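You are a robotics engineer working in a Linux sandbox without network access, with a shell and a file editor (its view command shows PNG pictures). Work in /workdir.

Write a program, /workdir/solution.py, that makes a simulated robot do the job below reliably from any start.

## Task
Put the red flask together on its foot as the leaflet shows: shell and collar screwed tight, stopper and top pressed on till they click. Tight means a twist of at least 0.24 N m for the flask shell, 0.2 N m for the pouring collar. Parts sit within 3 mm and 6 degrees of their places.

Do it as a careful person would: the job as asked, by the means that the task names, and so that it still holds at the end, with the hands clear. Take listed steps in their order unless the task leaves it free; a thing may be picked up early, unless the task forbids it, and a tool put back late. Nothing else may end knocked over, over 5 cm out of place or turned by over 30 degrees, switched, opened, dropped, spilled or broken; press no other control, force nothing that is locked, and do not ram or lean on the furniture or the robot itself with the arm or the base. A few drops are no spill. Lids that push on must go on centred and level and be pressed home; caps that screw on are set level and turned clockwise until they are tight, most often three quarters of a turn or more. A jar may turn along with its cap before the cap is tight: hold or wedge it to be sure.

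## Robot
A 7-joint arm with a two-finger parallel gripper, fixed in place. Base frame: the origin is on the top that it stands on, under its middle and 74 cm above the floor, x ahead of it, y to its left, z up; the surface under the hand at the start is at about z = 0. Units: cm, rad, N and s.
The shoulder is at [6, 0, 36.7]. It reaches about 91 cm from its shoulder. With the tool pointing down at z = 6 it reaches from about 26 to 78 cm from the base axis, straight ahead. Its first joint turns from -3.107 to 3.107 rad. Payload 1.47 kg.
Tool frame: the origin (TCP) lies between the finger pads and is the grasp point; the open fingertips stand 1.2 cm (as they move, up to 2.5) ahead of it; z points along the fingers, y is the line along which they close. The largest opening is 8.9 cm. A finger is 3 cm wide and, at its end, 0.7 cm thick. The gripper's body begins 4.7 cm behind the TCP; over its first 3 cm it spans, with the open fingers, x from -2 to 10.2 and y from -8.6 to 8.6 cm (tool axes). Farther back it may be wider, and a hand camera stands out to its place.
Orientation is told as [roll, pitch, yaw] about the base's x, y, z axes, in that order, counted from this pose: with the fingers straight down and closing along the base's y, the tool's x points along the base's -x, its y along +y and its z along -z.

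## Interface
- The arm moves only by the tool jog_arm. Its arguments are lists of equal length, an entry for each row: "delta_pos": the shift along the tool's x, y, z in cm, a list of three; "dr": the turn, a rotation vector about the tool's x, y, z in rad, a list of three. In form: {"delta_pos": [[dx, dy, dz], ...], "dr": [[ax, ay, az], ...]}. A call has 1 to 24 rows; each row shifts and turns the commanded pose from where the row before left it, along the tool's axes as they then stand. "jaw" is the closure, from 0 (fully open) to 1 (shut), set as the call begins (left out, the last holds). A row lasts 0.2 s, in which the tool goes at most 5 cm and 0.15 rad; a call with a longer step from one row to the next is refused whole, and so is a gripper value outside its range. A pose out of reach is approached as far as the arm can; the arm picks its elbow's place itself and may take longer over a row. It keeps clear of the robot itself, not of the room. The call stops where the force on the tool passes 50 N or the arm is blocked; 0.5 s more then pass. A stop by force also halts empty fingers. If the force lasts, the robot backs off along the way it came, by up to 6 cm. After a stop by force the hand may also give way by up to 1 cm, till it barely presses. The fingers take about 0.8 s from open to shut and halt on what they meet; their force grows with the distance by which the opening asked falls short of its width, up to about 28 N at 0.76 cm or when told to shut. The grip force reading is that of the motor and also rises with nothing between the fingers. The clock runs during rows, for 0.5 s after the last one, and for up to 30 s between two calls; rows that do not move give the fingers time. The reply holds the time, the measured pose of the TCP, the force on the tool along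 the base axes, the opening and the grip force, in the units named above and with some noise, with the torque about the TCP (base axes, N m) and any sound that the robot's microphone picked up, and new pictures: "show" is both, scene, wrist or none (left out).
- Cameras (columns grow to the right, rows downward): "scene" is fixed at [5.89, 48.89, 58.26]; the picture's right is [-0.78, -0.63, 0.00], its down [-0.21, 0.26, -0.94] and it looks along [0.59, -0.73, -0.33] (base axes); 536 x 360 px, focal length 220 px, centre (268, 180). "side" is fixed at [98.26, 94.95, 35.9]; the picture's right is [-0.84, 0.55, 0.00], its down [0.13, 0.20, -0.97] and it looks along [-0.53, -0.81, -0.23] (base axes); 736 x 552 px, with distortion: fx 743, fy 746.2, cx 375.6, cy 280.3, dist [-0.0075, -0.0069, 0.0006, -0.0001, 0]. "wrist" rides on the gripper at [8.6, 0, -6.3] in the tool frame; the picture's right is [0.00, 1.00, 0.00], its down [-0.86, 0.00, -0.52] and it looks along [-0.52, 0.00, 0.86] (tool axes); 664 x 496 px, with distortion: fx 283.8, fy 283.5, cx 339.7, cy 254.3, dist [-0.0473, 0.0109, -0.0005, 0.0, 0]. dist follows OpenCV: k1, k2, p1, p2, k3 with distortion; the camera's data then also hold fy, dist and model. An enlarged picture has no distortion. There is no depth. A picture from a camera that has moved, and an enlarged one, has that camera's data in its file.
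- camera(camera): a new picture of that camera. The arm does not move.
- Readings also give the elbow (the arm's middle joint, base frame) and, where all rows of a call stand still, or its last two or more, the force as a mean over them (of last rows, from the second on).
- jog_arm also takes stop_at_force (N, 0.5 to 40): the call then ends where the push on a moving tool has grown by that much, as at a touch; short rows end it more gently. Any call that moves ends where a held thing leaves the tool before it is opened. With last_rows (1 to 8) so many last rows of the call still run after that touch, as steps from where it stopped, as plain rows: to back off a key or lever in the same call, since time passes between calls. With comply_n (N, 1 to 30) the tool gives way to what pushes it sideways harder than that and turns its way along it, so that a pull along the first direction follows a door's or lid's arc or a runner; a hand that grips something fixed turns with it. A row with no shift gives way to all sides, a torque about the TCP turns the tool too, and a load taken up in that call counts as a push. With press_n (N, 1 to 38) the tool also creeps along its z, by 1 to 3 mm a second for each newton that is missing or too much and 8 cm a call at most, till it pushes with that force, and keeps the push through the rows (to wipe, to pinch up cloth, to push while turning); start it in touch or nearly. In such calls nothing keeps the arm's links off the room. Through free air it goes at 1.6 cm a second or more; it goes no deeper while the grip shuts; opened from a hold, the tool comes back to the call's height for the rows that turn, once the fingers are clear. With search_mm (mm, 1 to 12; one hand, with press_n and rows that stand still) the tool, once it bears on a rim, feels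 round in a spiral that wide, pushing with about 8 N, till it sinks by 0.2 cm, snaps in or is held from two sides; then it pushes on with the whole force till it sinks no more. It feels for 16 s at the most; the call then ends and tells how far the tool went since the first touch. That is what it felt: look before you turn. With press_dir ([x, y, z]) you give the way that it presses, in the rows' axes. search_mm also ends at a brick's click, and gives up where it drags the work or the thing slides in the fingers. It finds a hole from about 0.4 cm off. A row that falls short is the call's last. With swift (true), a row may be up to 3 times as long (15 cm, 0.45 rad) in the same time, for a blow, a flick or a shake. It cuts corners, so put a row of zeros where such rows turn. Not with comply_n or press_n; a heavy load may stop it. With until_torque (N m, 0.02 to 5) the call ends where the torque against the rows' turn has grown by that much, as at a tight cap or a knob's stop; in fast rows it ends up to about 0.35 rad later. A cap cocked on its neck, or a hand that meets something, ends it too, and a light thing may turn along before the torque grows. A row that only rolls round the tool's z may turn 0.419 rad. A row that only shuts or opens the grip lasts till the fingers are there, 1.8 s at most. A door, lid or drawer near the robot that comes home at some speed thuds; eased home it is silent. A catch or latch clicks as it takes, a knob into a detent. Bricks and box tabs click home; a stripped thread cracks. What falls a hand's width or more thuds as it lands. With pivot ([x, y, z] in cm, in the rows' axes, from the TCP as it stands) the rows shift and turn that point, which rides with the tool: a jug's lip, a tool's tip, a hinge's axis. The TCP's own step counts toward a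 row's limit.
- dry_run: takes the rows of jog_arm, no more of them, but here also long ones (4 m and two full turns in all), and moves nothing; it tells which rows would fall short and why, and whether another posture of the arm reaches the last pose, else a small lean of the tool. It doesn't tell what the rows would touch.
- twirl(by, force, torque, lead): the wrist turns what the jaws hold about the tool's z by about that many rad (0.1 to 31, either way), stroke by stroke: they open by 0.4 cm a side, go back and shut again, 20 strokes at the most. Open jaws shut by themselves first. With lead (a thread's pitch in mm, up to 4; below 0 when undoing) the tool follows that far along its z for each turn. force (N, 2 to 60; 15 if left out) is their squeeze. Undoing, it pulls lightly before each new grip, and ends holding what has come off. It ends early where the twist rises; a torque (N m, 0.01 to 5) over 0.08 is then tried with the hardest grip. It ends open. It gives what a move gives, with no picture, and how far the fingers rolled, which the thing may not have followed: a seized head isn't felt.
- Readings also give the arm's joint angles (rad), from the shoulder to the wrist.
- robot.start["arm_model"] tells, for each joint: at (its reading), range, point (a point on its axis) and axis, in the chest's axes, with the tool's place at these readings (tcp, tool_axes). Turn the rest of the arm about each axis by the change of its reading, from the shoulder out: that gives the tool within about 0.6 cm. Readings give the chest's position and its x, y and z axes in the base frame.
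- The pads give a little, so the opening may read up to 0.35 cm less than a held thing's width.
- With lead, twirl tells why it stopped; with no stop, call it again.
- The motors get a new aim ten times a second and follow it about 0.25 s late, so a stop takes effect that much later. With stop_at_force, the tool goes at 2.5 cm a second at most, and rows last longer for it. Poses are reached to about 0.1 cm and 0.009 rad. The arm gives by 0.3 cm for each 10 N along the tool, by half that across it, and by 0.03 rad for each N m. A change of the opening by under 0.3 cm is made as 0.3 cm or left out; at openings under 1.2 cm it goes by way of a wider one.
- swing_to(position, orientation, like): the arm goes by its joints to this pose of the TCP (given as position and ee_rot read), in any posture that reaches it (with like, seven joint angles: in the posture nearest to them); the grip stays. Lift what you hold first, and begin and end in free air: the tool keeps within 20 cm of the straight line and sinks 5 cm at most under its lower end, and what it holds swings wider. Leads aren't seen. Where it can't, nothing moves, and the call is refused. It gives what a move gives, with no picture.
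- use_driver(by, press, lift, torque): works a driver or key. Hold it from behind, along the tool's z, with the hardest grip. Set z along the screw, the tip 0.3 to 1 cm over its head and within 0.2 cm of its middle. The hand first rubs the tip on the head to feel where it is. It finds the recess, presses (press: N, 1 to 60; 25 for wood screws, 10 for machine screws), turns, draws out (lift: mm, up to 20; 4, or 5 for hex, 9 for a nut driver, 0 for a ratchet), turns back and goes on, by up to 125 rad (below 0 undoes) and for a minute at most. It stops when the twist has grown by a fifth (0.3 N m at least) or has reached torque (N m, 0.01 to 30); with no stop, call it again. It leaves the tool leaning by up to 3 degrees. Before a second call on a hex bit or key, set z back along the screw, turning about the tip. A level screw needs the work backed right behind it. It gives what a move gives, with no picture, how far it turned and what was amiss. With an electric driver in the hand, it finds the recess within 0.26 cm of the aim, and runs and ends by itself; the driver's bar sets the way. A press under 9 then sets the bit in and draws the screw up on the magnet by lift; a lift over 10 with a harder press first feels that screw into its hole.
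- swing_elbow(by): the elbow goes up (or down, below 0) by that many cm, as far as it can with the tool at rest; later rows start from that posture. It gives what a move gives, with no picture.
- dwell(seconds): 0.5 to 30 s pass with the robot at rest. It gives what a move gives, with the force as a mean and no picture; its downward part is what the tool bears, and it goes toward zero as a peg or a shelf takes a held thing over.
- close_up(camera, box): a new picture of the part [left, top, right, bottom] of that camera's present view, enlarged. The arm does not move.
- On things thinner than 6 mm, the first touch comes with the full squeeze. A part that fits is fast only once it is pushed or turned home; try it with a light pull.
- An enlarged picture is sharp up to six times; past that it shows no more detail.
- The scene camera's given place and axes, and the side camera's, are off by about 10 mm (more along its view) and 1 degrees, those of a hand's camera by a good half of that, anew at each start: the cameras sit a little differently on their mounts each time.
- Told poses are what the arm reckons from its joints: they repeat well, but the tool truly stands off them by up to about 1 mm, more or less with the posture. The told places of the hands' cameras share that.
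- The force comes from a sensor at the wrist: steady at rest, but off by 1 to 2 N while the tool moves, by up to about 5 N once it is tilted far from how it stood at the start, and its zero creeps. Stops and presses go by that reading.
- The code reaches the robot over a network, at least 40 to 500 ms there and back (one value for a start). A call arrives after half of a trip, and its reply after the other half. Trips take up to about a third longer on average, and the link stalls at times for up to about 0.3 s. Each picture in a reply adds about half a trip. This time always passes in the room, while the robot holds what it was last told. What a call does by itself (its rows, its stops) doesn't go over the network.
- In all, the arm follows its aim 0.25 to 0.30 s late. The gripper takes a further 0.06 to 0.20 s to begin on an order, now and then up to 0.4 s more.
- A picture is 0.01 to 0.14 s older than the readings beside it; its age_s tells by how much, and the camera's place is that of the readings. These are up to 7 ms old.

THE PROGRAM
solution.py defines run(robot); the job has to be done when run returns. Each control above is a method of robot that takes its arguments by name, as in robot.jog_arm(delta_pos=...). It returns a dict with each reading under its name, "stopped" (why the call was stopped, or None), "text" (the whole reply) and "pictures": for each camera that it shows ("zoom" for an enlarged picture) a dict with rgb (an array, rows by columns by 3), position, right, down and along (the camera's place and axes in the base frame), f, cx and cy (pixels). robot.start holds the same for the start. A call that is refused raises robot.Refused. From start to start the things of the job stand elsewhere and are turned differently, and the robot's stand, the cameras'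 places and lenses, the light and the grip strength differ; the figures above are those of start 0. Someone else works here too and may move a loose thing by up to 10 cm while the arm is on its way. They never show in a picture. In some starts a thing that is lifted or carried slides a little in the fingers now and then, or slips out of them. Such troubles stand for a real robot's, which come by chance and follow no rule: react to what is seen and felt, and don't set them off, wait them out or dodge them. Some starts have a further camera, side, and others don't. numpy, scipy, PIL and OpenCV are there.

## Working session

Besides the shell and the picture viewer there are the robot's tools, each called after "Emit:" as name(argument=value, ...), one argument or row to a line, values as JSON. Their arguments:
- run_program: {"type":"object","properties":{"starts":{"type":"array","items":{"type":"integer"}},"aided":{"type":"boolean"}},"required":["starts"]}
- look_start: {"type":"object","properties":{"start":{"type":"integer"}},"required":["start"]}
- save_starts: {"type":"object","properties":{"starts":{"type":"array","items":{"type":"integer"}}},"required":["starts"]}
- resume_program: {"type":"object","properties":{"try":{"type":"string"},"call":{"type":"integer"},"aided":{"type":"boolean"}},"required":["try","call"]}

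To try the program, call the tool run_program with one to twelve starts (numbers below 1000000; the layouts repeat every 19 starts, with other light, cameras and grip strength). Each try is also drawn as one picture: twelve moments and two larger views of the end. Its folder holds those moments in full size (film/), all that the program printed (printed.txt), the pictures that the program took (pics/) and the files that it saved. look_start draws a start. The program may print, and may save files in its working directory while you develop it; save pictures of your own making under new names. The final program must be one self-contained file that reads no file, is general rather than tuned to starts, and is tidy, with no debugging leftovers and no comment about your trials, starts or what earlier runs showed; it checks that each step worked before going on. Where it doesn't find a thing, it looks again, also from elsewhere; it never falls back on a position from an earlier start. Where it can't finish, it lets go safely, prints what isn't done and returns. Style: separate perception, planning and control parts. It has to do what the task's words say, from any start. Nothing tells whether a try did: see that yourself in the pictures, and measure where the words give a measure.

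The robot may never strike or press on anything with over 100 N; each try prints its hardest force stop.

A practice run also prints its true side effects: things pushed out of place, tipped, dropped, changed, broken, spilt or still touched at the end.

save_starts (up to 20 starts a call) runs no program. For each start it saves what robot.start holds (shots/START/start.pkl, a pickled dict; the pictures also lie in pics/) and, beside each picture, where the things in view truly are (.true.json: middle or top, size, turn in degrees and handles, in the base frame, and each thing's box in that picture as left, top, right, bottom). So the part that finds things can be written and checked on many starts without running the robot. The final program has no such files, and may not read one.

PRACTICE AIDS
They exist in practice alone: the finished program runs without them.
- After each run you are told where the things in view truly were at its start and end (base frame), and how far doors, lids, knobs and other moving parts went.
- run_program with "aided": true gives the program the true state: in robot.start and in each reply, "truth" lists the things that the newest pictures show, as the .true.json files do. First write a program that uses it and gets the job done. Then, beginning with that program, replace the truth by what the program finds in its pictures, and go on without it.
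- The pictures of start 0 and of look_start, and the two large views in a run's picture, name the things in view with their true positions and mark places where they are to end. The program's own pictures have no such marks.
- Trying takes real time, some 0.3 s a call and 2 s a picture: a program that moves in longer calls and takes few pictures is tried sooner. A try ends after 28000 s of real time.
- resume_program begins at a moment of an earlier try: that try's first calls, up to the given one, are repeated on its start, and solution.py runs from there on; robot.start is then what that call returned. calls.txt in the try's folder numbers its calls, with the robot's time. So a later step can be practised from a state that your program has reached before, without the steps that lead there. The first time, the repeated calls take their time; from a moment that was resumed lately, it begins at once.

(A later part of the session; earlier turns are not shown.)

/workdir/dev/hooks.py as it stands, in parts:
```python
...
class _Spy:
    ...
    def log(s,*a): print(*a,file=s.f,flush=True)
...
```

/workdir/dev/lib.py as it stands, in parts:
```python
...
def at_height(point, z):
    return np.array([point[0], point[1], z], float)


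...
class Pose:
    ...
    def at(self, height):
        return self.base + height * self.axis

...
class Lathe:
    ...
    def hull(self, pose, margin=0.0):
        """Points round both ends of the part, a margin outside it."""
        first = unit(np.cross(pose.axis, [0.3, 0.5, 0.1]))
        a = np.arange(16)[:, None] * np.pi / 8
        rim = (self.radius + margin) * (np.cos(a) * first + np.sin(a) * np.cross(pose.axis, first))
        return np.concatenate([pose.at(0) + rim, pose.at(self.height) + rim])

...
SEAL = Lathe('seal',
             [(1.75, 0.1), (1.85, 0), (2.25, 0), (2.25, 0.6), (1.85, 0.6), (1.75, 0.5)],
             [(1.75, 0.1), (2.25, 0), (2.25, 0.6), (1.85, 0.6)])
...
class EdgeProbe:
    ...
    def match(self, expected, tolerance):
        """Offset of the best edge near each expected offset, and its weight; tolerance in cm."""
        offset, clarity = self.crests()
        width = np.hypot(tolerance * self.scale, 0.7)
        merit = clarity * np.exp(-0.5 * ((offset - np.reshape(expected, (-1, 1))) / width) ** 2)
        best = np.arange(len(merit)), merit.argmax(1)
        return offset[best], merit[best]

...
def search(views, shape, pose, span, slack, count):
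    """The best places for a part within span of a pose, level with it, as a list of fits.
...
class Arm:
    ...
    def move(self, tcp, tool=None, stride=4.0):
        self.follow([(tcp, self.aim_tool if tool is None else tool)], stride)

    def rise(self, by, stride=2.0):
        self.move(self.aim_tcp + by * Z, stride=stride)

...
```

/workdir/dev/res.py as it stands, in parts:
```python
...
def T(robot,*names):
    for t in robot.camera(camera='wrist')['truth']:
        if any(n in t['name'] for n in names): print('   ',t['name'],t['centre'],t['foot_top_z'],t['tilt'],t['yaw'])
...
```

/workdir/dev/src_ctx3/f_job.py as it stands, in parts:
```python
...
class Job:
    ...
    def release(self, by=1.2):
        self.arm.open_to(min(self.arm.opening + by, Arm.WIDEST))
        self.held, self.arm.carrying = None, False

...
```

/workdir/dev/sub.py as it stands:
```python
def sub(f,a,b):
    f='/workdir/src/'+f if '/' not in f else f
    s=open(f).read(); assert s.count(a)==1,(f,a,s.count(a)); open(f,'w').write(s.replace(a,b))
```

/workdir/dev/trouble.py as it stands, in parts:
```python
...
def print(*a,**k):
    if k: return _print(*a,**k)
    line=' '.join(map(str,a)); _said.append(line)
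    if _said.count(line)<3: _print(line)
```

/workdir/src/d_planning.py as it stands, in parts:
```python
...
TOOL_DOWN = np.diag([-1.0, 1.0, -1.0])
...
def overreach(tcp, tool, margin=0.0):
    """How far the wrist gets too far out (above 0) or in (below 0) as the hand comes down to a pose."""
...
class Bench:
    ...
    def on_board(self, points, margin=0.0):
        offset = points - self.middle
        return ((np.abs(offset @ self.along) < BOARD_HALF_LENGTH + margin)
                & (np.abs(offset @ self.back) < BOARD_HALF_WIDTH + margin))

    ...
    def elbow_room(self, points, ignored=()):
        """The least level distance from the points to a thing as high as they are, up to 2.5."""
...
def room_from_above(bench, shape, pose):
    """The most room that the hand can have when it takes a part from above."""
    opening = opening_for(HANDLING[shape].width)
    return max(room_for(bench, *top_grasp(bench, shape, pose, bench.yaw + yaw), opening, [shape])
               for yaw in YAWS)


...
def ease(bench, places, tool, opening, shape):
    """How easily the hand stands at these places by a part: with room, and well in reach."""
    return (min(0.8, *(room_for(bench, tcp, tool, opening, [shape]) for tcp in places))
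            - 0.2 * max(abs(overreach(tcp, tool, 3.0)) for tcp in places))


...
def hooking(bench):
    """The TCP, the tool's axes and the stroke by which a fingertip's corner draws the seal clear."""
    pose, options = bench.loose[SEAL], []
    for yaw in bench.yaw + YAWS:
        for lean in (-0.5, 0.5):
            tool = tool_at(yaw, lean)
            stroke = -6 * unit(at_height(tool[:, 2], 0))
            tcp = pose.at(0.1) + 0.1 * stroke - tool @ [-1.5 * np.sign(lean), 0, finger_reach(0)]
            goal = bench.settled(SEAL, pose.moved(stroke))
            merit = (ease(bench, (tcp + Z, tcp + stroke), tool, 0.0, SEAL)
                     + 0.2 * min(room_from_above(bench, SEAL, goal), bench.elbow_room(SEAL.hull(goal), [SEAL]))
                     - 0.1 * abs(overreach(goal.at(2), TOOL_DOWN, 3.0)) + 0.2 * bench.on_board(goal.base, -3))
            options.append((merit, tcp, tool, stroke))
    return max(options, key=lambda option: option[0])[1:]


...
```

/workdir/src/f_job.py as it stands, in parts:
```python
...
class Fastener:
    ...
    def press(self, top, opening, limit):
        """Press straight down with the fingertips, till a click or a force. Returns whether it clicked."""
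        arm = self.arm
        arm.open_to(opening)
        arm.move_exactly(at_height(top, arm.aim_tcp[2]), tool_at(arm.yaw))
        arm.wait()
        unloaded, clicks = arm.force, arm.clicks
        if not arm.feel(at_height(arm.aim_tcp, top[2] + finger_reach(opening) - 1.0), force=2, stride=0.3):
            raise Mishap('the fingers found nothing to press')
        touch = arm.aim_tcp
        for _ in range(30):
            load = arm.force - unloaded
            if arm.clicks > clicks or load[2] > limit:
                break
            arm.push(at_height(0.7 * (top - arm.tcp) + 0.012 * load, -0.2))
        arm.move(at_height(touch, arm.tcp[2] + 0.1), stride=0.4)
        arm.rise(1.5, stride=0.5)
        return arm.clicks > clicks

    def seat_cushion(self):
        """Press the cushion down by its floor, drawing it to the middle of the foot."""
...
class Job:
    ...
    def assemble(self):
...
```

View /tmp/t.png

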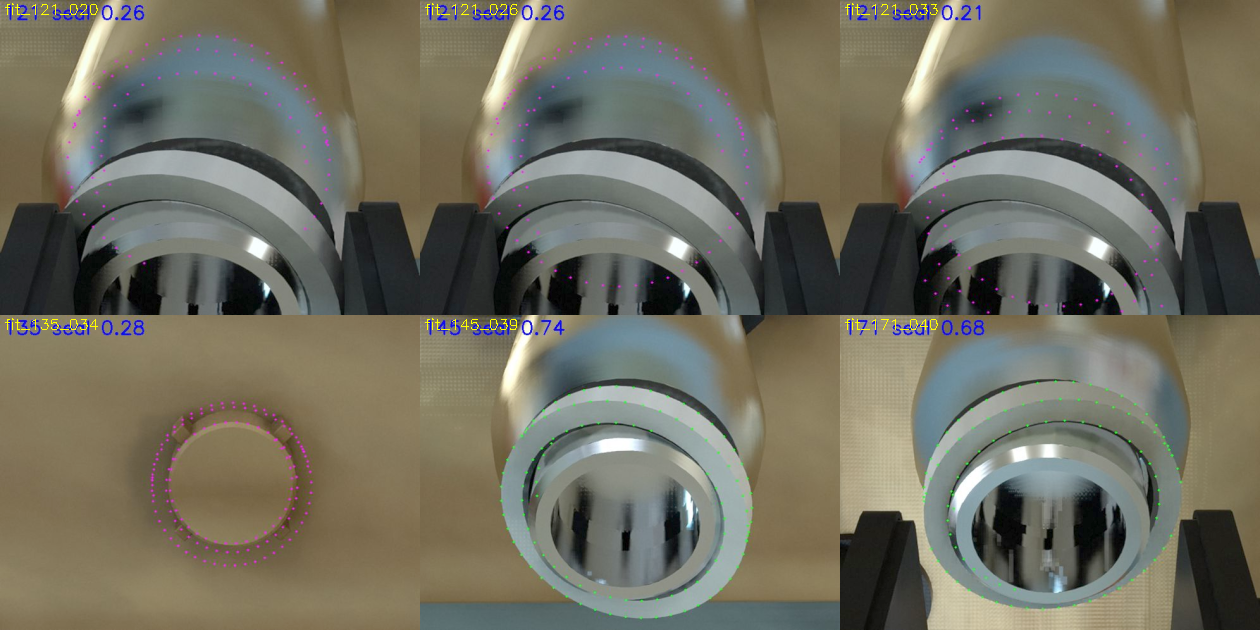

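```bash
cd /workdir && sed -n '108,163p' runs/050_start9/log.txt | cut -c1-190; sed -n '187,236p' runs/050_start9/log.txt | cut -c1-150
```

```text
== set_on seal (call 89)
90 jog_a n=15 t=692.4 p=[49.1,4.72,20.85] e=[0.004,-0.003,-0.791] F=[0.2,0.2,-0.2] Tz=0.0 w=4.36 g=1.5 j=[-0.1,0.1,0.2,2.3,-0.0,0.7,-2.2] el=[13,0,66]
   FIT@91 seal 0.65 ev 48 base [49.1, 4.79, 18.58] axis [0.0, -0.007, 1.0] moved [0.03, -0.0, 0.01] err [-0.1, 0.09, 0.18] tilt 0
92 jog_a n=1 t=693.8 p=[49.2,4.74,19.84] e=[0.005,-0.012,-0.782] F=[0.2,0.1,0.0] Tz=-0.01 w=4.36 g=1.3 j=[-0.1,0.1,0.2,2.4,-0.0,0.7,-2.2] el=[13,0,66]
93 jog_a n=1 t=694.7 p=[49.17,4.75,19.84] e=[0.005,-0.012,-0.782] F=[0.2,0.1,0.0] Tz=-0.01 w=4.36 g=1.6 j=[-0.1,0.1,0.2,2.4,-0.0,0.7,-2.2] el=[13,0,66]
94 jog_a stop_at_force=2 n=6 t=696.4 p=[49.11,4.74,19.19] e=[0.005,-0.011,-0.782] F=[0.3,0.1,-0.1] Tz=-0.02 w=4.32 g=1.1 j=[-0.1,0.1,0.2,2.4,-0.0,0.7,-2.2] el=[14,0,65] TOUCH
95 jog_a jaw=0.41 n=1 t=697.6 p=[49.12,4.74,19.2] e=[0.005,-0.011,-0.782] F=[0.2,0.1,0.0] Tz=-0.02 w=5.24 g=0.2 j=[-0.1,0.1,0.2,2.4,-0.0,0.7,-2.2] el=[14,0,65]
96 jog_a n=2 t=698.7 p=[49.05,4.78,21.43] e=[0.003,-0.003,-0.782] F=[0.5,0.1,-0.3] Tz=-0.01 w=5.24 g=0.0 j=[-0.1,0.0,0.2,2.3,-0.0,0.7,-2.2] el=[12,0,66]
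   FIT@97 seal 0.74 ev 73 base [49.13, 4.72, 16.83] axis [-0.019, -0.01, 1.0] moved [-0.06, -0.05, 0.09] err [0.03, 0.02, 0.13] tilt 1
== fasten seal  (call 97)
98 jog_a jaw=0.57 n=1 t=700.5 p=[49.05,4.77,21.4] e=[0.003,-0.002,-0.782] F=[0.4,0.0,-0.2] Tz=-0.01 w=3.83 g=0.1 j=[-0.1,0.0,0.2,2.3,-0.0,0.7,-2.2] el=[12,0,66]
99 jog_a n=1 t=701.4 p=[49.12,4.82,21.39] e=[0.003,-0.002,-0.782] F=[0.3,0.0,-0.1] Tz=-0.01 w=3.83 g=0.1 j=[-0.1,0.0,0.2,2.3,-0.0,0.7,-2.2] el=[13,0,66]
100 dwell seconds=0.5 t=702.5 p=[49.12,4.81,21.38] e=[0.003,-0.002,-0.782] F=[0.3,0.0,-0.1] Tz=-0.01 w=3.83 g=0.0 j=[-0.1,0.0,0.2,2.3,-0.0,0.7,-2.2] el=[13,0,66]
101 jog_a stop_at_force=2 n=13 t=704.7 p=[49.18,4.8,19.79] e=[0.003,-0.002,-0.782] F=[0.5,0.0,0.5] Tz=-0.01 w=3.83 g=0.1 j=[-0.1,0.1,0.2,2.4,-0.0,0.7,-2.2] el=[14,0,66] TOUCH
102 jog_a n=1 t=705.6 p=[49.2,4.82,19.76] e=[0.007,-0.005,-0.782] F=[0.5,0.1,3.2] Tz=-0.01 w=3.83 g=0.0 j=[-0.1,0.1,0.2,2.4,-0.0,0.7,-2.2] el=[14,0,66]
103 jog_a n=1 t=706.5 p=[49.25,4.8,19.76] e=[0.007,-0.005,-0.782] F=[-0.3,-0.1,7.1] Tz=-0.01 w=3.83 g=0.5 j=[-0.1,0.1,0.2,2.4,-0.0,0.7,-2.2] el=[14,0,66]
104 jog_a n=1 t=707.3 p=[49.22,4.8,19.75] e=[0.009,-0.007,-0.782] F=[0.0,0.1,8.0] Tz=-0.01 w=3.89 g=0.4 j=[-0.1,0.1,0.2,2.4,-0.0,0.7,-2.2] el=[14,0,66]
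105 jog_a n=1 t=708.2 p=[49.16,4.75,19.65] e=[0.011,-0.009,-0.782] F=[0.7,0.0,9.5] Tz=-0.01 w=3.89 g=1.7 j=[-0.1,0.1,0.2,2.4,-0.0,0.7,-2.2] el=[14,0,66]
106 jog_a n=1 t=709.8 p=[48.93,4.75,19.04] e=[0.0,-0.004,-0.782] F=[-0.1,-1.0,4.1] Tz=0.0 w=4.81 g=1.4 j=[-0.1,0.1,0.2,2.4,-0.0,0.7,-2.2] el=[14,0,65]
107 jog_a n=1 t=710.7 p=[49.18,4.83,19.07] e=[0.004,-0.009,-0.784] F=[0.2,0.0,8.0] Tz=-0.01 w=4.0 g=4.4 j=[-0.1,0.1,0.2,2.4,-0.0,0.7,-2.2] el=[14,0,65]
108 jog_a n=1 t=711.5 p=[49.21,4.79,18.93] e=[0.005,-0.01,-0.782] F=[0.3,0.3,9.3] Tz=-0.01 w=4.0 g=4.6 j=[-0.1,0.1,0.2,2.4,-0.0,0.7,-2.2] el=[14,0,65]
109 jog_a n=1 t=712.4 p=[49.15,4.74,18.82] e=[0.007,-0.01,-0.784] F=[0.6,0.1,10.5] Tz=-0.01 w=4.0 g=5.2 j=[-0.1,0.1,0.2,2.4,-0.0,0.7,-2.2] el=[14,0,65]
110 jog_a n=1 t=713.3 p=[49.08,4.79,18.61] e=[0.005,-0.011,-0.784] F=[0.3,-0.4,10.1] Tz=-0.02 w=4.0 g=5.1 j=[-0.1,0.1,0.2,2.4,-0.0,0.7,-2.2] el=[14,0,65]
111 jog_a n=1 t=714.1 p=[49.2,4.75,18.6] e=[0.003,-0.012,-0.784] F=[-0.3,-0.3,13.8] Tz=-0.02 w=4.0 g=5.2 j=[-0.1,0.1,0.2,2.4,-0.0,0.7,-2.2] el=[14,0,65]
112 jog_a n=1 t=715.0 p=[49.19,4.75,18.58] e=[0.002,-0.014,-0.784] F=[-0.6,-0.5,17.2] Tz=-0.02 w=4.0 g=4.9 j=[-0.1,0.1,0.2,2.4,-0.0,0.7,-2.2] el=[14,0,65]
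113 jog_a n=1 t=716.4 p=[49.23,4.75,18.58] e=[0.0,-0.01,-0.784] F=[-1.0,-0.5,19.6] Tz=-0.02 w=4.0 g=7.2 j=[-0.1,0.1,0.2,2.4,-0.0,0.7,-2.2] el=[14,0,65]
114 jog_a n=1 t=717.3 p=[49.23,4.76,18.55] e=[0.004,-0.014,-0.784] F=[-0.8,-0.5,23.9] Tz=-0.02 w=4.03 g=8.2 j=[-0.1,0.1,0.2,2.4,-0.1,0.7,-2.2] el=[14,0,65]
115 jog_a n=1 t=718.2 p=[49.21,4.78,18.55] e=[0.004,-0.016,-0.785] F=[-0.5,-0.9,25.3] Tz=-0.01 w=4.09 g=8.7 j=[-0.1,0.1,0.2,2.4,-0.1,0.7,-2.2] el=[14,0,65]
116 jog_a n=1 t=719.1 p=[49.21,4.75,18.52] e=[0.005,-0.017,-0.784] F=[-0.7,-0.9,28.4] Tz=-0.01 w=4.16 g=11.2 j=[-0.1,0.1,0.2,2.4,-0.1,0.6,-2.2] el=[14,0,65]
117 jog_a n=5 t=720.9 p=[49.15,4.76,18.64] e=[-0.005,-0.002,-0.784] F=[0.1,-1.1,1.1] Tz=-0.02 w=3.96 g=5.8 j=[-0.1,0.1,0.2,2.4,-0.0,0.7,-2.2] el=[14,0,65]
   TRUEMOVE glass liner [49.1, 4.7, 10.3] [49.1, 4.7, 11.4] 2 during neck seal
118 jog_a n=3 t=721.9 p=[49.1,4.78,19.84] e=[0.002,-0.001,-0.784] F=[0.7,0.0,-1.0] Tz=-0.02 w=3.83 g=2.7 j=[-0.1,0.1,0.2,2.4,-0.0,0.7,-2.2] el=[14,0,65] stopped in row 3: the held thing left
119 jog_a n=1 t=722.8 p=[49.09,4.8,20.07] e=[0.002,-0.001,-0.784] F=[0.5,-0.1,-1.2] Tz=-0.01 w=3.83 g=0.9 j=[-0.1,0.1,0.2,2.4,-0.0,0.7,-2.2] el=[13,0,66]
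   -> fasten True
== check_seat seal (call 119)
   TRUEMOVE glass liner [49.1, 4.7, 11.6] [49.0, 4.7, 12.8] 2 during neck seal
120 jog_a n=1 t=723.6 p=[49.03,4.78,21.22] e=[0.002,-0.001,-0.784] F=[0.7,-0.1,-1.0] Tz=-0.02 w=3.83 g=1.9 j=[-0.1,0.0,0.2,2.3,-0.0,0.7,-2.2] el=[13,1,66]
   FIT@121 seal 0.26 ev -24 base [48.73, 4.86, 15.83] axis [-0.051, 0.041, 0.998] moved [0.33, -0.21, -0.14] err [-0.29, 0.28, -2.77] tilt 15
   FIT@121 seal 0.27 ev -23 base [49.27, 4.36, 16.94] axis [0.003, -0.062, 0.998] moved [-0.35, -0.16, -0.11] err [0.27, -0.25, -1.66] tilt 15
   FIT@121 seal 0.28 ev -22 base [49.05, 4.57, 16.29] axis [0.135, -0.322, 0.937] moved [-0.16, -0.25, -0.59] err [0.09, -0.13, -2.33] tilt 15
   FIT@121 seal 0.26 ev -21 base [48.61, 4.79, 15.46] axis [0.276, -0.131, 0.952] moved [0.28, -0.33, 0.24] err [-0.3, 0.15, -3.16] tilt 15
   FIT@121 seal 0.27 ev -17 base [48.62, 4.72, 15.56] axis [0.245, 0.157, 0.957] moved [0.29, -0.31, 0.14] err [-0.31, 0.17, -3.05] tilt 15
   FIT@121 seal 0.26 ev -18 base [48.7, 4.69, 15.54] axis [-0.006, 0.278, 0.961] moved [0.28, -0.29, 0.16] err [-0.3, 0.17, -3.07] tilt 15
   FIT@121 seal 0.26 ev -26 base [48.83, 4.73, 15.78] axis [-0.175, 0.155, 0.972] moved [0.24, -0.25, -0.08] err [-0.22, 0.18, -2.83] tilt 15
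   FIT@121 seal 0.26 ev -24 base [48.81, 4.77, 15.73] axis [-0.162, -0.013, 0.987] moved [0.23, -0.3, -0.03] err [-0.24, 0.17, -2.88] tilt 15
   FIT@121 seal 0.28 ev -25 base [48.87, 4.7, 16.93] axis [0.072, -0.249, 0.966] moved [0.11, -0.26, -0.09] err [-0.1, 0.02, -1.68] tilt 15
   FIT@121 seal 0.28 ev -24 base [48.89, 4.68, 16.85] axis [0.092, -0.256, 0.962] moved [0.07, -0.18, -0.01] err [-0.08, 0.01, -1.76] tilt 15
   FIT@121 seal 0.22 ev -34 base [48.94, 4.53, 16.72] axis [0.142, 0.001, 0.99] moved [-0.02, -0.19, 0.12] err [-0.02, -0.07, -1.88] tilt 15
   FIT@121 seal 0.20 ev -41 base [48.71, 4.92, 16.67] axis [-0.09, 0.33, 0.94] moved [0.5, -0.1, 0.17] err [-0.32, 0.42, -1.95] tilt 15
   FIT@121 seal 0.21 ev -42 base [48.82, 5.01, 16.8] axis [-0.268, 0.203, 0.942] moved [0.5, -0.04, 0.04] err [-0.26, 0.47, -1.81] tilt 15
   FIT@121 seal 0.21 ev -32 base [49.03, 4.79, 17.36] axis [-0.17, -0.057, 0.984] moved [0.14, -0.1, -0.51] err [-0.02, 0.17, -1.25] tilt 15
!! check_seat Mishap('it is no longer seen on the flask')
== let_go (call 121)
   TRUEMOVE glass liner [49.1, 4.7, 12.8] [49.1, 4.6, 10.2] 0 during neck seal
122 jog_a jaw=0.4 n=1 t=728.0 p=[49.07,4.79,21.22] e=[0.002,-0.001,-0.784] F=[0.6,0.0,0.0] Tz=-0.01 w=5.33 g=0.1 j=[-0.1,0.1,0.2,2.3,-0.0,0.7,-2.2] el=[13,0,66]
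123 jog_a n=2 t=729.1 p=[49.07,4.79,25.19] e=[0.0,0.0,-0.784] F=[0.4,0.2,-0.1] Tz=-0.01 w=5.33 g=0.1 j=[-0.1,-0.0,0.2,2.3,0.0,0.9,-2.3] el=[10,1,66]
== fasten seal  (call 145)
146 jog_a n=4 t=772.7 p=[49.08,4.81,22.66] e=[-0.002,-0.004,-2.353] F=[0.3,0.1,0.0] Tz=-0.02 w=8.87 g=0.1 j=[-0.2,0.0,0.3,2.3,-0.0,0.8,-0.7] el=[12,0,
147 jog_a jaw=0.57 n=1 t=774.2 p=[49.08,4.81,22.66] e=[-0.002,-0.004,-2.353] F=[0.2,0.1,0.0] Tz=-0.01 w=3.83 g=0.0 j=[-0.2,0.0,0.3,2.3,-0.0,0.8,-0.7] 
148 dwell seconds=0.5 t=775.3 p=[49.09,4.81,22.66] e=[-0.002,-0.004,-2.353] F=[0.2,0.1,0.0] Tz=-0.01 w=3.83 g=0.0 j=[-0.2,0.0,0.3,2.3,-0.0,0.8,-0.7] e
149 jog_a stop_at_force=2 n=17 t=778.7 p=[49.15,4.81,19.39] e=[0.0,-0.004,-2.353] F=[0.2,0.2,0.9] Tz=-0.01 w=3.83 g=0.3 j=[-0.2,0.1,0.3,2.4,-0.0,0.7,-
150 jog_a n=1 t=779.5 p=[49.17,4.72,19.34] e=[0.002,0.0,-2.353] F=[0.4,0.2,2.9] Tz=-0.01 w=3.83 g=0.2 j=[-0.2,0.1,0.3,2.4,-0.0,0.7,-0.6] el=[14,0,65]
151 jog_a n=1 t=780.4 p=[49.21,4.81,19.3] e=[0.005,0.002,-2.353] F=[0.5,-0.2,5.0] Tz=-0.02 w=3.89 g=0.3 j=[-0.2,0.1,0.3,2.4,-0.0,0.7,-0.6] el=[14,0,65
152 jog_a n=1 t=781.3 p=[49.19,4.8,19.13] e=[0.007,0.004,-2.353] F=[0.9,0.0,5.6] Tz=-0.01 w=3.89 g=0.7 j=[-0.2,0.1,0.3,2.4,-0.1,0.7,-0.6] el=[14,0,65]
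153 jog_a n=1 t=782.9 p=[49.13,4.81,18.98] e=[0.006,0.007,-2.353] F=[0.7,0.1,6.1] Tz=-0.01 w=3.89 g=2.7 j=[-0.2,0.1,0.3,2.4,-0.0,0.7,-0.6] el=[14,0,65
154 jog_a n=1 t=783.8 p=[49.18,4.76,18.86] e=[0.006,0.009,-2.353] F=[0.4,0.4,7.2] Tz=-0.02 w=3.89 g=3.0 j=[-0.2,0.1,0.3,2.4,-0.0,0.7,-0.6] el=[14,0,65
155 jog_a n=1 t=784.6 p=[49.15,4.78,18.71] e=[0.009,0.009,-2.353] F=[0.6,0.2,8.0] Tz=-0.02 w=3.89 g=2.9 j=[-0.2,0.1,0.3,2.4,-0.1,0.7,-0.6] el=[14,0,65
156 jog_a n=1 t=785.5 p=[49.18,4.76,18.62] e=[0.01,0.01,-2.351] F=[0.5,0.3,10.0] Tz=-0.01 w=3.92 g=2.4 j=[-0.2,0.1,0.3,2.4,-0.1,0.7,-0.6] el=[14,0,65]
157 jog_a n=1 t=786.3 p=[49.27,4.77,18.54] e=[0.014,0.011,-2.351] F=[0.3,-0.3,12.3] Tz=-0.01 w=3.92 g=2.8 j=[-0.2,0.1,0.3,2.4,-0.1,0.6,-0.6] el=[14,0,
158 jog_a n=1 t=787.2 p=[49.18,4.81,18.54] e=[0.019,0.012,-2.351] F=[0.9,-0.5,14.7] Tz=-0.01 w=3.92 g=3.3 j=[-0.2,0.1,0.3,2.4,-0.1,0.6,-0.6] el=[14,0,
159 jog_a n=1 t=788.1 p=[49.23,4.74,18.5] e=[0.021,0.014,-2.351] F=[1.1,-0.3,17.0] Tz=-0.01 w=3.96 g=4.3 j=[-0.2,0.1,0.3,2.4,-0.1,0.6,-0.6] el=[14,0,6
160 jog_a n=1 t=788.9 p=[49.26,4.76,18.46] e=[0.025,0.016,-2.352] F=[0.8,-0.5,19.4] Tz=-0.01 w=4.03 g=6.2 j=[-0.2,0.1,0.3,2.4,-0.1,0.6,-0.6] el=[14,0,
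161 jog_a n=1 t=789.8 p=[49.26,4.75,18.45] e=[0.029,0.017,-2.353] F=[0.9,-0.8,23.1] Tz=-0.01 w=4.03 g=7.3 j=[-0.2,0.1,0.3,2.4,-0.1,0.6,-0.6] el=[14,0,
162 jog_a n=1 t=790.6 p=[49.28,4.74,18.42] e=[0.031,0.017,-2.354] F=[1.0,-1.2,24.9] Tz=-0.03 w=4.12 g=8.1 j=[-0.2,0.1,0.3,2.4,-0.1,0.6,-0.6] el=[14,0,
163 jog_a n=1 t=791.5 p=[49.29,4.72,18.4] e=[0.035,0.019,-2.353] F=[0.4,-1.0,28.7] Tz=-0.01 w=4.16 g=9.4 j=[-0.2,0.1,0.3,2.4,-0.1,0.6,-0.6] el=[14,0,6
164 jog_a n=1 t=792.9 p=[49.26,4.75,18.37] e=[0.042,0.016,-2.355] F=[1.5,-0.9,30.6] Tz=-0.01 w=4.12 g=10.3 j=[-0.2,0.1,0.3,2.4,-0.1,0.6,-0.6] el=[14,0
165 jog_a n=1 t=793.8 p=[49.27,4.75,18.35] e=[0.044,0.016,-2.355] F=[1.2,-0.9,33.8] Tz=-0.01 w=4.16 g=11.5 j=[-0.2,0.1,0.3,2.4,-0.1,0.6,-0.6] el=[14,0
166 jog_a n=1 t=794.7 p=[49.26,4.77,18.33] e=[0.045,0.016,-2.355] F=[0.6,-1.6,36.5] Tz=-0.02 w=4.19 g=13.0 j=[-0.2,0.1,0.3,2.4,-0.1,0.6,-0.6] el=[14,0
167 jog_a n=7 t=796.7 p=[49.2,4.8,18.57] e=[0.009,0.0,-2.356] F=[0.6,-0.3,3.0] Tz=-0.03 w=3.92 g=5.3 j=[-0.2,0.1,0.3,2.4,-0.1,0.7,-0.6] el=[14,0,65]
168 jog_a n=3 t=797.9 p=[49.09,4.81,19.94] e=[0.004,-0.002,-2.355] F=[0.0,0.1,-0.1] Tz=-0.01 w=4.81 g=0.0 j=[-0.2,0.1,0.3,2.4,-0.0,0.7,-0.6] el=[14,0,
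169 jog_a n=1 t=798.7 p=[49.1,4.82,19.92] e=[0.004,-0.002,-2.357] F=[0.1,0.0,0.0] Tz=-0.02 w=3.76 g=0.1 j=[-0.2,0.1,0.3,2.4,-0.0,0.7,-0.6] el=[14,0,66
   -> fasten True
== check_seat seal (call 169)
170 jog_a n=1 t=799.6 p=[49.07,4.83,20.92] e=[0.004,-0.002,-2.357] F=[0.1,0.0,-0.2] Tz=-0.01 w=3.76 g=0.1 j=[-0.2,0.1,0.3,2.3,-0.0,0.7,-0.7] el=[13,0,
   FIT@171 seal 0.68 ev 44 base [48.97, 4.78, 15.95] axis [0.095, -0.093, 0.991] moved [-0.1, -0.1, -0.26] err [-0.0, 0.06, 0.05] tilt 8
   -> check_seat False
== fasten seal  (call 171)
172 jog_a jaw=0.57 n=1 t=801.0 p=[49.07,4.83,20.9] e=[0.004,-0.002,-2.357] F=[0.0,0.0,-0.1] Tz=-0.01 w=3.76 g=0.0 j=[-0.2,0.1,0.3,2.3,-0.0,0.7,-0.7] e
173 dwell seconds=0.5 t=802.1 p=[49.07,4.83,20.9] e=[0.004,-0.002,-2.357] F=[0.0,0.1,-0.1] Tz=-0.02 w=3.76 g=0.0 j=[-0.2,0.1,0.3,2.3,-0.0,0.7,-0.7] el
174 jog_a stop_at_force=2 n=11 t=804.3 p=[49.09,4.8,19.23] e=[0.002,-0.002,-2.357] F=[0.0,0.2,0.6] Tz=-0.01 w=3.76 g=0.1 j=[-0.2,0.1,0.3,2.4,-0.0,0.7,
175 jog_a n=1 t=805.2 p=[49.17,4.83,19.22] e=[0.002,0.0,-2.355] F=[-0.4,0.4,3.6] Tz=0.0 w=3.8 g=0.8 j=[-0.2,0.1,0.3,2.4,-0.0,0.7,-0.6] el=[14,0,65]
176 jog_a n=1 t=806.0 p=[49.19,4.8,19.1] e=[0.002,0.0,-2.355] F=[-0.8,0.6,5.5] Tz=-0.02 w=3.8 g=1.2 j=[-0.2,0.1,0.3,2.4,-0.0,0.7,-0.6] el=[14,0,65]
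177 jog_a n=1 t=806.9 p=[49.11,4.78,18.95] e=[0.002,0.0,-2.355] F=[-0.5,0.6,5.3] Tz=-0.01 w=3.8 g=1.2 j=[-0.2,0.1,0.3,2.4,-0.0,0.7,-0.6] el=[14,0,65]
178 jog_a n=1 t=807.8 p=[49.11,4.78,18.8] e=[0.002,0.0,-2.355] F=[-0.4,0.7,6.1] Tz=-0.01 w=3.8 g=1.2 j=[-0.2,0.1,0.3,2.4,-0.1,0.7,-0.6] el=[14,0,65]
179 jog_a n=1 t=808.6 p=[49.16,4.78,18.77] e=[0.005,0.002,-2.355] F=[-0.5,0.3,8.4] Tz=-0.01 w=3.8 g=0.5 j=[-0.2,0.1,0.3,2.4,-0.1,0.7,-0.6] el=[14,0,65
180 jog_a n=1 t=809.5 p=[49.25,4.79,18.72] e=[0.005,0.007,-2.356] F=[-0.6,0.0,11.2] Tz=-0.01 w=3.83 g=1.0 j=[-0.2,0.1,0.3,2.4,-0.0,0.7,-0.6] el=[14,0,
181 jog_a n=1 t=810.4 p=[49.23,4.75,18.63] e=[0.005,0.009,-2.354] F=[-0.5,0.3,13.5] Tz=-0.02 w=3.83 g=1.8 j=[-0.2,0.1,0.3,2.4,-0.1,0.7,-0.6] el=[14,0,
182 jog_a n=1 t=811.2 p=[49.19,4.79,18.59] e=[0.007,0.01,-2.356] F=[-0.6,0.2,16.4] Tz=-0.02 w=3.92 g=3.1 j=[-0.2,0.1,0.3,2.4,-0.0,0.7,-0.6] el=[14,0,6
183 jog_a n=1 t=812.1 p=[49.2,4.8,18.58] e=[0.009,0.01,-2.354] F=[-0.8,0.4,18.7] Tz=-0.02 w=3.92 g=4.5 j=[-0.2,0.1,0.3,2.4,-0.1,0.7,-0.6] el=[14,0,65]
184 jog_a n=1 t=812.9 p=[49.23,4.79,18.54] e=[0.009,0.012,-2.354] F=[-1.3,0.5,21.9] Tz=-0.02 w=3.96 g=5.1 j=[-0.2,0.1,0.3,2.4,-0.1,0.7,-0.6] el=[14,0,
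185 jog_a n=1 t=813.8 p=[49.23,4.78,18.53] e=[0.01,0.014,-2.355] F=[-1.3,0.7,25.1] Tz=-0.03 w=4.03 g=6.1 j=[-0.2,0.1,0.3,2.4,-0.1,0.6,-0.6] el=[14,0,6
186 jog_a n=1 t=814.7 p=[49.23,4.8,18.5] e=[0.014,0.014,-2.356] F=[-1.3,0.1,28.6] Tz=-0.02 w=4.03 g=7.0 j=[-0.2,0.1,0.3,2.4,-0.1,0.6,-0.6] el=[14,0,65
187 jog_a n=5 t=816.5 p=[49.15,4.78,18.65] e=[0.0,0.001,-2.356] F=[0.3,-0.1,2.6] Tz=-0.01 w=3.8 g=0.7 j=[-0.2,0.1,0.3,2.4,-0.0,0.7,-0.6] el=[14,0,65] 
188 jog_a n=1 t=817.3 p=[49.16,4.78,18.66] e=[-0.002,0.001,-2.356] F=[0.2,0.2,1.1] Tz=-0.02 w=3.8 g=0.4 j=[-0.2,0.1,0.3,2.4,-0.0,0.7,-0.6] el=[14,0,65
189 jog_a n=3 t=818.6 p=[49.07,4.77,20.09] e=[-0.002,0.001,-2.356] F=[-0.2,0.0,0.0] Tz=-0.02 w=3.76 g=0.1 j=[-0.2,0.1,0.3,2.4,-0.0,0.7,-0.7] el=[13,0,
   -> fasten True
```

```bash
cd /workdir && grep -l "TRUEMOVE glass liner.*during neck seal" runs/*/log.txt | tr '\n' ' '; echo; cat runs/0{3,4}*/printed.txt | sort | uniq -c | sort -rn | head -40; python3 - <<'E'
import glob,re
for f in sorted(glob.glob('/workdir/runs/0[34]*/log.txt')):
    L=open(f).read().split('\n'); out=[]
    for i,l in enumerate(L):
        if l.startswith('== fasten seal'):
            j=i+1
            while j<len(L) and not L[j].startswith(('   ->','!!','==')): j+=1
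            rows=[x for x in L[i+1:j] if re.match(r'\d+ jog',x)]
            g=[float(re.search(r' g=([\d.-]+)',x).group(1)) for x in rows]
            if len(g)>3: out.append((max(g),g[-3:]))
    if out: print(f.split('/')[-2],out)
E
```

```text
runs/036_start0/log.txt runs/050_start9/log.txt 
     56 The stopper: the arm did not get there (out of reach); looking again.
     33 The cushion: it is no longer where it was; looking again.
     32 The flask is assembled.
     26 The seal: it is no longer where it was; looking again.
     16 The seal: it is not seen in the fingers; looking again.
     11 The cushion: it is not seen in the fingers; looking again.
      7 The shell: it slipped out of the fingers; looking again.
      6     neck seal [58.1, 26.4, 2.7] [2.4, 3.0] 0 -135.0
      5 Traceback (most recent call last):
      5 The liner: it slipped out of the fingers; looking again.
      5 The collar: it slipped out of the fingers; looking again.
      5   File "<frozen runpy>", line 88, in _run_code
      5   File "<frozen runpy>", line 203, in _run_module_as_main
      4 TypeError: print() got an unexpected keyword argument 'file'
      4   File "solution.py", line 1777, in _trouble
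      4   File "solution.py", line 1768, in run
      4   File "solution.py", line 1707, in log
      4     ~~~~~~~^^^^^^^^^^^^^^
      4     spy.log('DROPS',todo); follow0=Arm.follow
      4     if '_trouble' in globals(): _trouble(spy)
      4     def log(s,*a): print(*a,file=s.f,flush=True)
      4                    ~~~~~^^^^^^^^^^^^^^^^^^^^^^^^
      4                                 ~~~~~~~~^^^^^
      3 The top: it slipped out of the fingers; looking again.
      3 The stopper: it slipped out of the fingers; looking again.
      3 The seal: the fingers met something; looking again.
      3 Not done: seal, shell, collar, stopper, top (too many tries).
      3    up 3.99 0.1
      2 assembled
      2 The stopper: the arm did not get there (stopped in row 2: the arm was blocked (forearm on something outside); the commanded pose is now the measured one); looking again.
      2 The seal: the seal has been moved; looking again.
      2 The cushion: the cushion has been moved; looking again.
      2 The collar: it is no longer where it was; looking again.
      2 Not done: stopper, top (too many tries).
      2 Not done: shell, collar, stopper, top (the shell was not found).
      2   angles -0.79 0.28
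      2   MISHAP it is no longer where it was
      2    up 4.41 0.0
030_start100 [(13.7, [0.0, 0.6, 0.0])]
030_start101 [(6.5, [0.1, 0.2, 0.0])]
030_start102 [(6.9, [0.0, 0.2, 0.0])]
030_start103 [(6.6, [0.2, 0.3, 0.0])]
030_start104 [(20.1, [0.2, 0.2, 0.0])]
030_start105 [(8.4, [0.8, 0.7, 0.1])]
030_start106 [(7.4, [0.9, 0.1, 0.1])]
030_start107 [(6.8, [0.2, 0.3, 0.1])]
030_start108 [(5.5, [0.3, 0.0, 0.1])]
030_start16 [(7.6, [2.7, 0.1, 0.0]), (19.8, [0.9, 1.2, 0.0]), (7.0, [0.8, 0.0, 0.1])]
030_start46 [(6.9, [0.6, 0.6, 0.0])]
030_start49 [(6.8, [0.8, 0.7, 0.2])]
032_start16 [(12.6, [0.1, 0.1, 0.0])]
033_start16 [(5.8, [0.0, 0.0, 0.1])]
034_start2 [(14.5, [0.5, 0.1, 0.0])]
034_start3 [(8.1, [0.6, 0.7, 0.0])]
034_start5 [(7.6, [1.2, 0.2, 0.0])]
036_start1 [(7.6, [0.4, 0.2, 0.0])]
036_start4 [(6.8, [0.0, 0.9, 0.0])]
037_start0 [(7.2, [0.6, 0.2, 0.0])]
037_start5 [(7.3, [0.0, 0.4, 0.0])]
037_start6 [(7.6, [0.2, 0.7, 0.1])]
037_start7 [(7.0, [0.5, 0.0, 0.0])]
037_start8 [(5.8, [0.4, 0.8, 0.1])]
037_start9 [(7.3, [0.1, 0.0, 0.2])]
042_start5 [(7.2, [0.0, 0.1, 0.1])]
043_start0 [(7.2, [0.2, 0.2, 0.0])]
048_start202 [(6.7, [0.7, 0.1, 0.0])]
048_start203 [(5.9, [0.0, 0.1, 0.1])]
048_start204 [(5.7, [0.6, 0.1, 0.1])]
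```

```bash
cd /workdir && cat dev/res.py dev/sub.py dev/drop.sh dev/brief.sh; ls dev; diff runs/050_start9/solution.py dev/lib.py | grep '^<' | head -150 | tail -60
```

```text
# res.py run call [expfile] : solution.py = lib + hooks, restored to the job's state at that call; expfile may define experiment(job,robot)
import sys,glob,pickle,subprocess
subprocess.run(['/workdir/dev/build.sh','dev'])
if sys.argv[1].endswith('.txt'): st=eval(open(sys.argv[1]).read())
else: st=pickle.load(open(sorted(glob.glob('/workdir/runs/'+sys.argv[1]+'*'))[-1]+'/states.pkl','rb'))[int(sys.argv[2])]
exp=open(sys.argv[3]).read() if len(sys.argv)>3 else ''
open('/workdir/solution.py','a').write('''
_ST=%r
def T(robot,*names):
    for t in robot.camera(camera='wrist')['truth']:
        if any(n in t['name'] for n in names): print('   ',t['name'],t['centre'],t['foot_top_z'],t['tilt'],t['yaw'])
def S(a,tag=''): print(tag,np.round(a.tcp,2),np.round(a.force,1),a.twist,a.opening)
def experiment(job,robot): job.assemble(); print('assembled')
%s
def _run(robot):
    robot.start={**robot.r.dwell(seconds=0.5),'pictures':robot.r.camera(camera='wrist')['pictures']}
    job=Job(robot); robot.job=job; b=job.bench; N={s.name:s for s in (FOOT,*HANDLING)}
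    P=lambda d:{N[k]:Pose(np.array(v[0]),np.array(v[1])) for k,v in d.items()}
    b.set_board(None,np.array(_ST['back'])); b.flask=P(_ST['flask']); b.loose=P(_ST['loose']); b.lost=[N[x] for x in _ST['lost']]; b.fell={N[x] for x in _ST['fell']}
    b.peg=None if _ST['peg'] is None else np.array(_ST['peg']); job.scout.eyes.mount.error=np.array(_ST['mount']); job.to_do=[N[x] for x in _ST['to_do']]
    for item in P(_ST['held']).items(): job.arm.held=item
    job.prepare=lambda:None
    try: experiment(job,robot)
    except Stuck as e: print('STUCK',e)
'''%(st,exp))
def sub(f,a,b):
    f='/workdir/src/'+f if '/' not in f else f
    s=open(f).read(); assert s.count(a)==1,(f,a,s.count(a)); open(f,'w').write(s.replace(a,b))
#!/bin/bash
cd /workdir; dev/build.sh dev; python3 - "$1" <<'P'
import sys
open('/workdir/solution.py','a').write(open('/workdir/dev/trouble.py').read()%sys.argv[1])
P
python3 -m py_compile solution.py
#!/bin/bash
# brief.sh run [from] : steps and mishaps only
d=$(ls -d /workdir/runs/$1* | tail -1); awk -v p="${2:-.}" '$0~p{f=1} f' $d/log.txt | grep "^!!\|^== \(pick\|rescue\|put_down\|locate\|review\|fasten\|unscrew\)\|TRUEMOVE" | grep -v divider | sed 's/== //; s/ *(call \([0-9]*\))/@\1/; s/Mishap//; s/, /,/g' | tr '\n' ';' | cut -c1-${3:-1500}; echo
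L.sh
V.sh
__pycache__
aided1.py
base.py
brief.sh
build.sh
ctl.py
data.py
drop.sh
elb.py
ev.py
exp.sh
geo.py
good_v1.py
good_v2.py
hooks.py
lib.py
mounts.pkl
probe2.py
replay.py
res.py
src_ctx3
sub.py
sum.py
t1.py
t2.py
t3.py
t4.py
t5.py
t6.py
t7.py
tile.py
trouble.py
<         return call
< _run=run
< def run(robot):
<     global fit_pose,search,seems_gone
<     spy=_Spy(robot); fit0=fit_pose; search0=search; gone0=seems_gone; fits=[]; t0=_time.process_time(); quiet=[]
<     def fit_pose(v,shape,pose,slides,tilts=(),others=()):
<         f=fit0(v,shape,pose,slides,tilts,others)
<         t=spy.truth.get(_TRUE.get(shape.name)); mid=f.pose.at(shape.height/2)
<         err='' if not t else 'err %s tilt %s'%(np.round(mid-t['centre'],2).tolist(),t['tilt'])
<         if quiet:
<             spy.log(f'   GLANCE@{spy.n} {shape.name} {f.support:.2f} scale {v.scale(mid):.1f} {err}'); return f
<         spy.log(f'   FIT@{spy.n} {shape.name} {f.support:.2f} ev {f.evidence:.0f} base {np.round(f.pose.base,2).tolist()} axis {np.round(f.pose.axis,3).tolist()} moved {np.round(v.tool.T@(f.pose.base-pose.base),2).tolist()} {err}')
<         if f.support<0.53 or not t or np.linalg.norm(mid-t['centre'])>0.3 or f.pose.tilt>0.1:
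<             im=v.rgb.copy(); P,_=shape.edges(f.pose,v.eye,0.3); P=P[v.shows(P,others)]
<             for u in v.project(P): cv2.circle(im,(int(u[0]*16),int(u[1]*16)),20,(0,255,0) if f.support>0.5 else (255,0,255),-1,cv2.LINE_AA,4)
<             cv2.putText(im,f'{spy.n} {shape.name} {f.support:.2f}',(5,30),0,1,(0,0,255),2)
<             cv2.imwrite(f'fit_{spy.n:03d}_{len(fits):03d}.jpg',im[...,::-1],[1,80])
<         fits.append(dict(n=spy.n,shape=shape.name,support=f.support,guess=(pose.base,pose.axis),pose=(f.pose.base,f.pose.axis),slides=slides,tilts=tilts,others=[(a.name,b.base,b.axis) for a,b in others],tcp=v.tcp,tool=v.tool,w=v.opening,error=v.mount.error.copy(),eye=v.told_eye,focal=v.focal,centre=v.centre,truth=t))
<         return f
<     def seems_gone(*a):
<         quiet.append(1)
<         try: return gone0(*a)
<         finally: quiet.pop()
<     def wrap_(fn,name):
<         def w(self,*a,**k):
<             if isinstance(self,Job): spy.job=self
<             spy.log('==',name,*[getattr(x,'name','') for x in a],f'(call {spy.n})')
<             try: r=fn(self,*a,**k)
<             except (Mishap,Stuck) as e: spy.log('!!',name,repr(e)); raise
<             if name=='survey': spy.log('   MOUNT',np.round(self.eyes.mount.error,3),'foot',self.bench.middle,'back',self.bench.back)
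<             if name in('check_seat','fasten'): spy.log('   ->',name,r)
<             if name=='likely_places': spy.log('   PLACES',[(*np.round(p.base,1).tolist(),*np.round(p.axis,1).tolist()) for p in r])
<             return r
<         return w
<     for cls in (Job,Scout,Carrier,Fastener):
<         for name in ('prepare','survey','pick','set_on','fasten','check_seat','locate','likely_places','find_on_flask','rescue','review','put_down','let_go','unscrew','draw_seal_clear'):
<             if hasattr(cls,name): setattr(cls,name,wrap_(getattr(cls,name),name))
<     if '_trouble' in globals(): _trouble(spy)
<     try: _run(spy)
<     finally: _pickle.dump(spy.states,open('states.pkl','wb')); _pickle.dump(fits,open('fits.pkl','wb')); spy.log('cpu',_time.process_time()-t0)
< 
< _ST={'flask': {'foot': ([49.014649403237435, 4.77446206672785, 2.49], [0.0, 0.0, 1.0]), 'cushion': ([49.08724529053019, 4.659718811327756, 2.9570647209502465], [-0.001845147331297318, 0.002959106037881008, 0.9999939195429052]), 'liner': ([49.094736631875044, 4.674396479877906, 3.4330515542622986], [0.0012970771442950963, 0.007603417710127201, 0.9999702523725428])}, 'loose': {'shell': ([36.60835105343692, -15.849549112491696, 2.7136928926540307], [0.0, 0.0, 1.0]), 'top': ([63.90140637480248, 13.900178978288482, 2.421793591368536], [0.0, 0.0, 1.0]), 'stopper': ([29.171915700562934, -5.8497896443089035, 2.4905934991224625], [0.0, 0.0, 1.0]), 'collar': ([32.735290996890754, 0.10690367676534351, 2.441105478833075], [0.0, 0.0, 1.0]), 'seal': ([51.949342357663895, 9.55247191596776, 3.164299737458532], [0.07422299498007374, 0.2763356178600259, 0.9581907812738056])}, 'lost': [], 'fell': ['seal', 'liner', 'cushion'], 'peg': [60.68095811787229, 24.12595720661672, 3.3776454646287255], 'back': [0.7071067811865475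, -0.7071067811865476, -0.0], 'mount': [0.07569217560338745, 0.29918513665135205, -0.8628610826674901, -0.0055314758810778, 0.0035774525422343387, -0.0005994736017207351], 'to_do': ['seal', 'shell', 'collar', 'stopper', 'top'], 'held': {}}
< def T(robot,*names):
<     for t in robot.camera(camera='wrist')['truth']:
<         if any(n in t['name'] for n in names): print('   ',t['name'],t['centre'],t['foot_top_z'],t['tilt'],t['yaw'])
< def S(a,tag=''): print(tag,np.round(a.tcp,2),np.round(a.force,1),a.twist,a.opening)
< def experiment(job,robot): job.assemble(); print('assembled')
< def experiment(job,robot):
<     job.to_do=[SEAL]; job.review=lambda:setattr(job,'shaken',False); job.STEPS_FOR_A_PART=14; job.assemble(); print('seal on')
< 
< def _run(robot):
<     robot.start={**robot.r.dwell(seconds=0.5),'pictures':robot.r.camera(camera='wrist')['pictures']}
<     job=Job(robot); robot.job=job; b=job.bench; N={s.name:s for s in (FOOT,*HANDLING)}
<     P=lambda d:{N[k]:Pose(np.array(v[0]),np.array(v[1])) for k,v in d.items()}
<     b.set_board(None,np.array(_ST['back'])); b.flask=P(_ST['flask']); b.loose=P(_ST['loose']); b.lost=[N[x] for x in _ST['lost']]; b.fell={N[x] for x in _ST['fell']}
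<     b.peg=None if _ST['peg'] is None else np.array(_ST['peg']); job.scout.eyes.mount.error=np.array(_ST['mount']); job.to_do=[N[x] for x in _ST['to_do']]
<     for item in P(_ST['held']).items(): job.arm.held=item
<     job.prepare=lambda:None
<     try: experiment(job,robot)
<     except Stuck as e: print('STUCK',e)
```

```bash
cd /workdir && python3 - <<'E'
import sys; sys.path.insert(0,'dev')
from sub import sub
sub('f_job.py','''        arm.move(at_height(touch, arm.tcp[2] + 0.1), stride=0.4)
        arm.rise(1.5, stride=0.5)
''','''        arm.move(at_height(touch, arm.tcp[2] + 0.1), stride=0.4)
        if arm.squeeze > 1.5:   # a soft ring has wedged itself between the fingers
            arm.release()
        arm.rise(1.5, stride=0.5)
''')
sub('d_planning.py','''            merit = (ease(bench, (tcp + Z, tcp + stroke), tool, 0.0, SEAL)
                     + 0.2 * min(room_from_above(bench, SEAL, goal), bench.elbow_room(SEAL.hull(goal), [SEAL]))
                     - 0.1 * abs(overreach(goal.at(2), TOOL_DOWN, 3.0)) + 0.2 * bench.on_board(goal.base, -3))
''','''            room = min(room_from_above(bench, SEAL, goal), bench.elbow_room(SEAL.hull(goal), [SEAL]))
            merit = (ease(bench, (tcp + Z, tcp + stroke), tool, 0.0, SEAL)
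                     + 0.2 * (room + bench.on_board(goal.base, -3))
                     - 0.1 * abs(overreach(goal.at(2), TOOL_DOWN, 3.0)))
''')
E
cat > /tmp/exp.py <<'E'
def experiment(job,robot):
    job.to_do=[SEAL]; job.review=lambda:setattr(job,'shaken',False); job.STEPS_FOR_A_PART=14; job.assemble(); print('seal on'); T(robot,'seal','liner')
E
sed -n '412,419p' runs/050_start9/calls.txt; python3 dev/res.py 050 97 /tmp/exp.py; awk 'length>105' src/*.py | wc -l;  awk 'length>100' src/*.py | wc -l
```

```text
412 693.8 s jog_arm
413 694.7 s jog_arm
414 696.4 s jog_arm
415 697.6 s jog_arm
416 698.7 s jog_arm
417 698.8 s close_up
418 700.5 s jog_arm
419 701.4 s jog_arm
17
48
```

Emit:
resume_program(
  try="050_start9",
  call=417,
  aided=true,
)

```text
start 9: the program ran to its end; ended at 725 s after 27 calls; force stops 0; side effects: none; picture: runs/051_start9/film.png
truly, at the start (base frame, cm): rubber cushion middle [54.0, 18.2, 3.3], turned -135.0 degrees; glass liner middle [44.4, -8.4, 9.3], turned -135.0 degrees; neck seal middle [60.7, 24.2, 3.7], turned -135.0 degrees; flask shell middle [36.6, -16.1, 9.8], turned -135.0 degrees; pouring collar middle [35.6, 0.5, 3.7], turned -135.0 degrees; flask stopper middle [29.2, -5.9, 4.2], turned -135.0 degrees; flask top middle [63.9, 13.9, 4.8], turned -135.0 degrees; flask foot middle [49.0, 4.7, 3.5], turned -135.0 degrees; flask board middle [49.0, 4.7, 1.8], turned -135.0 degrees
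truly, at the end (base frame, cm): rubber cushion middle [49.1, 4.7, 3.8], turned -100.0 degrees; glass liner middle [49.2, 4.7, 10.2], turned -33.0 degrees; neck seal middle [49.2, 4.7, 15.9], turned -120.0 degrees; flask shell middle [36.6, -16.1, 9.8], turned -135.0 degrees; pouring collar middle [32.8, 0.1, 3.7], turned -128.0 degrees; flask stopper middle [29.2, -5.9, 4.2], turned -135.0 degrees; flask top middle [63.9, 13.9, 4.8], turned -135.0 degrees; flask foot middle [49.1, 4.7, 3.5], turned -135.0 degrees; flask board middle [49.0, 4.7, 1.8], turned -135.0 degrees; flask leaflet middle [87.7, 5.1, 13.3], turned -134.0 degrees
seal on
    glass liner [49.2, 4.7, 10.2] [3.4, 17.1] 0 -33.0
    neck seal [49.2, 4.7, 15.9] [15.6, 16.2] 0 -120.0
```

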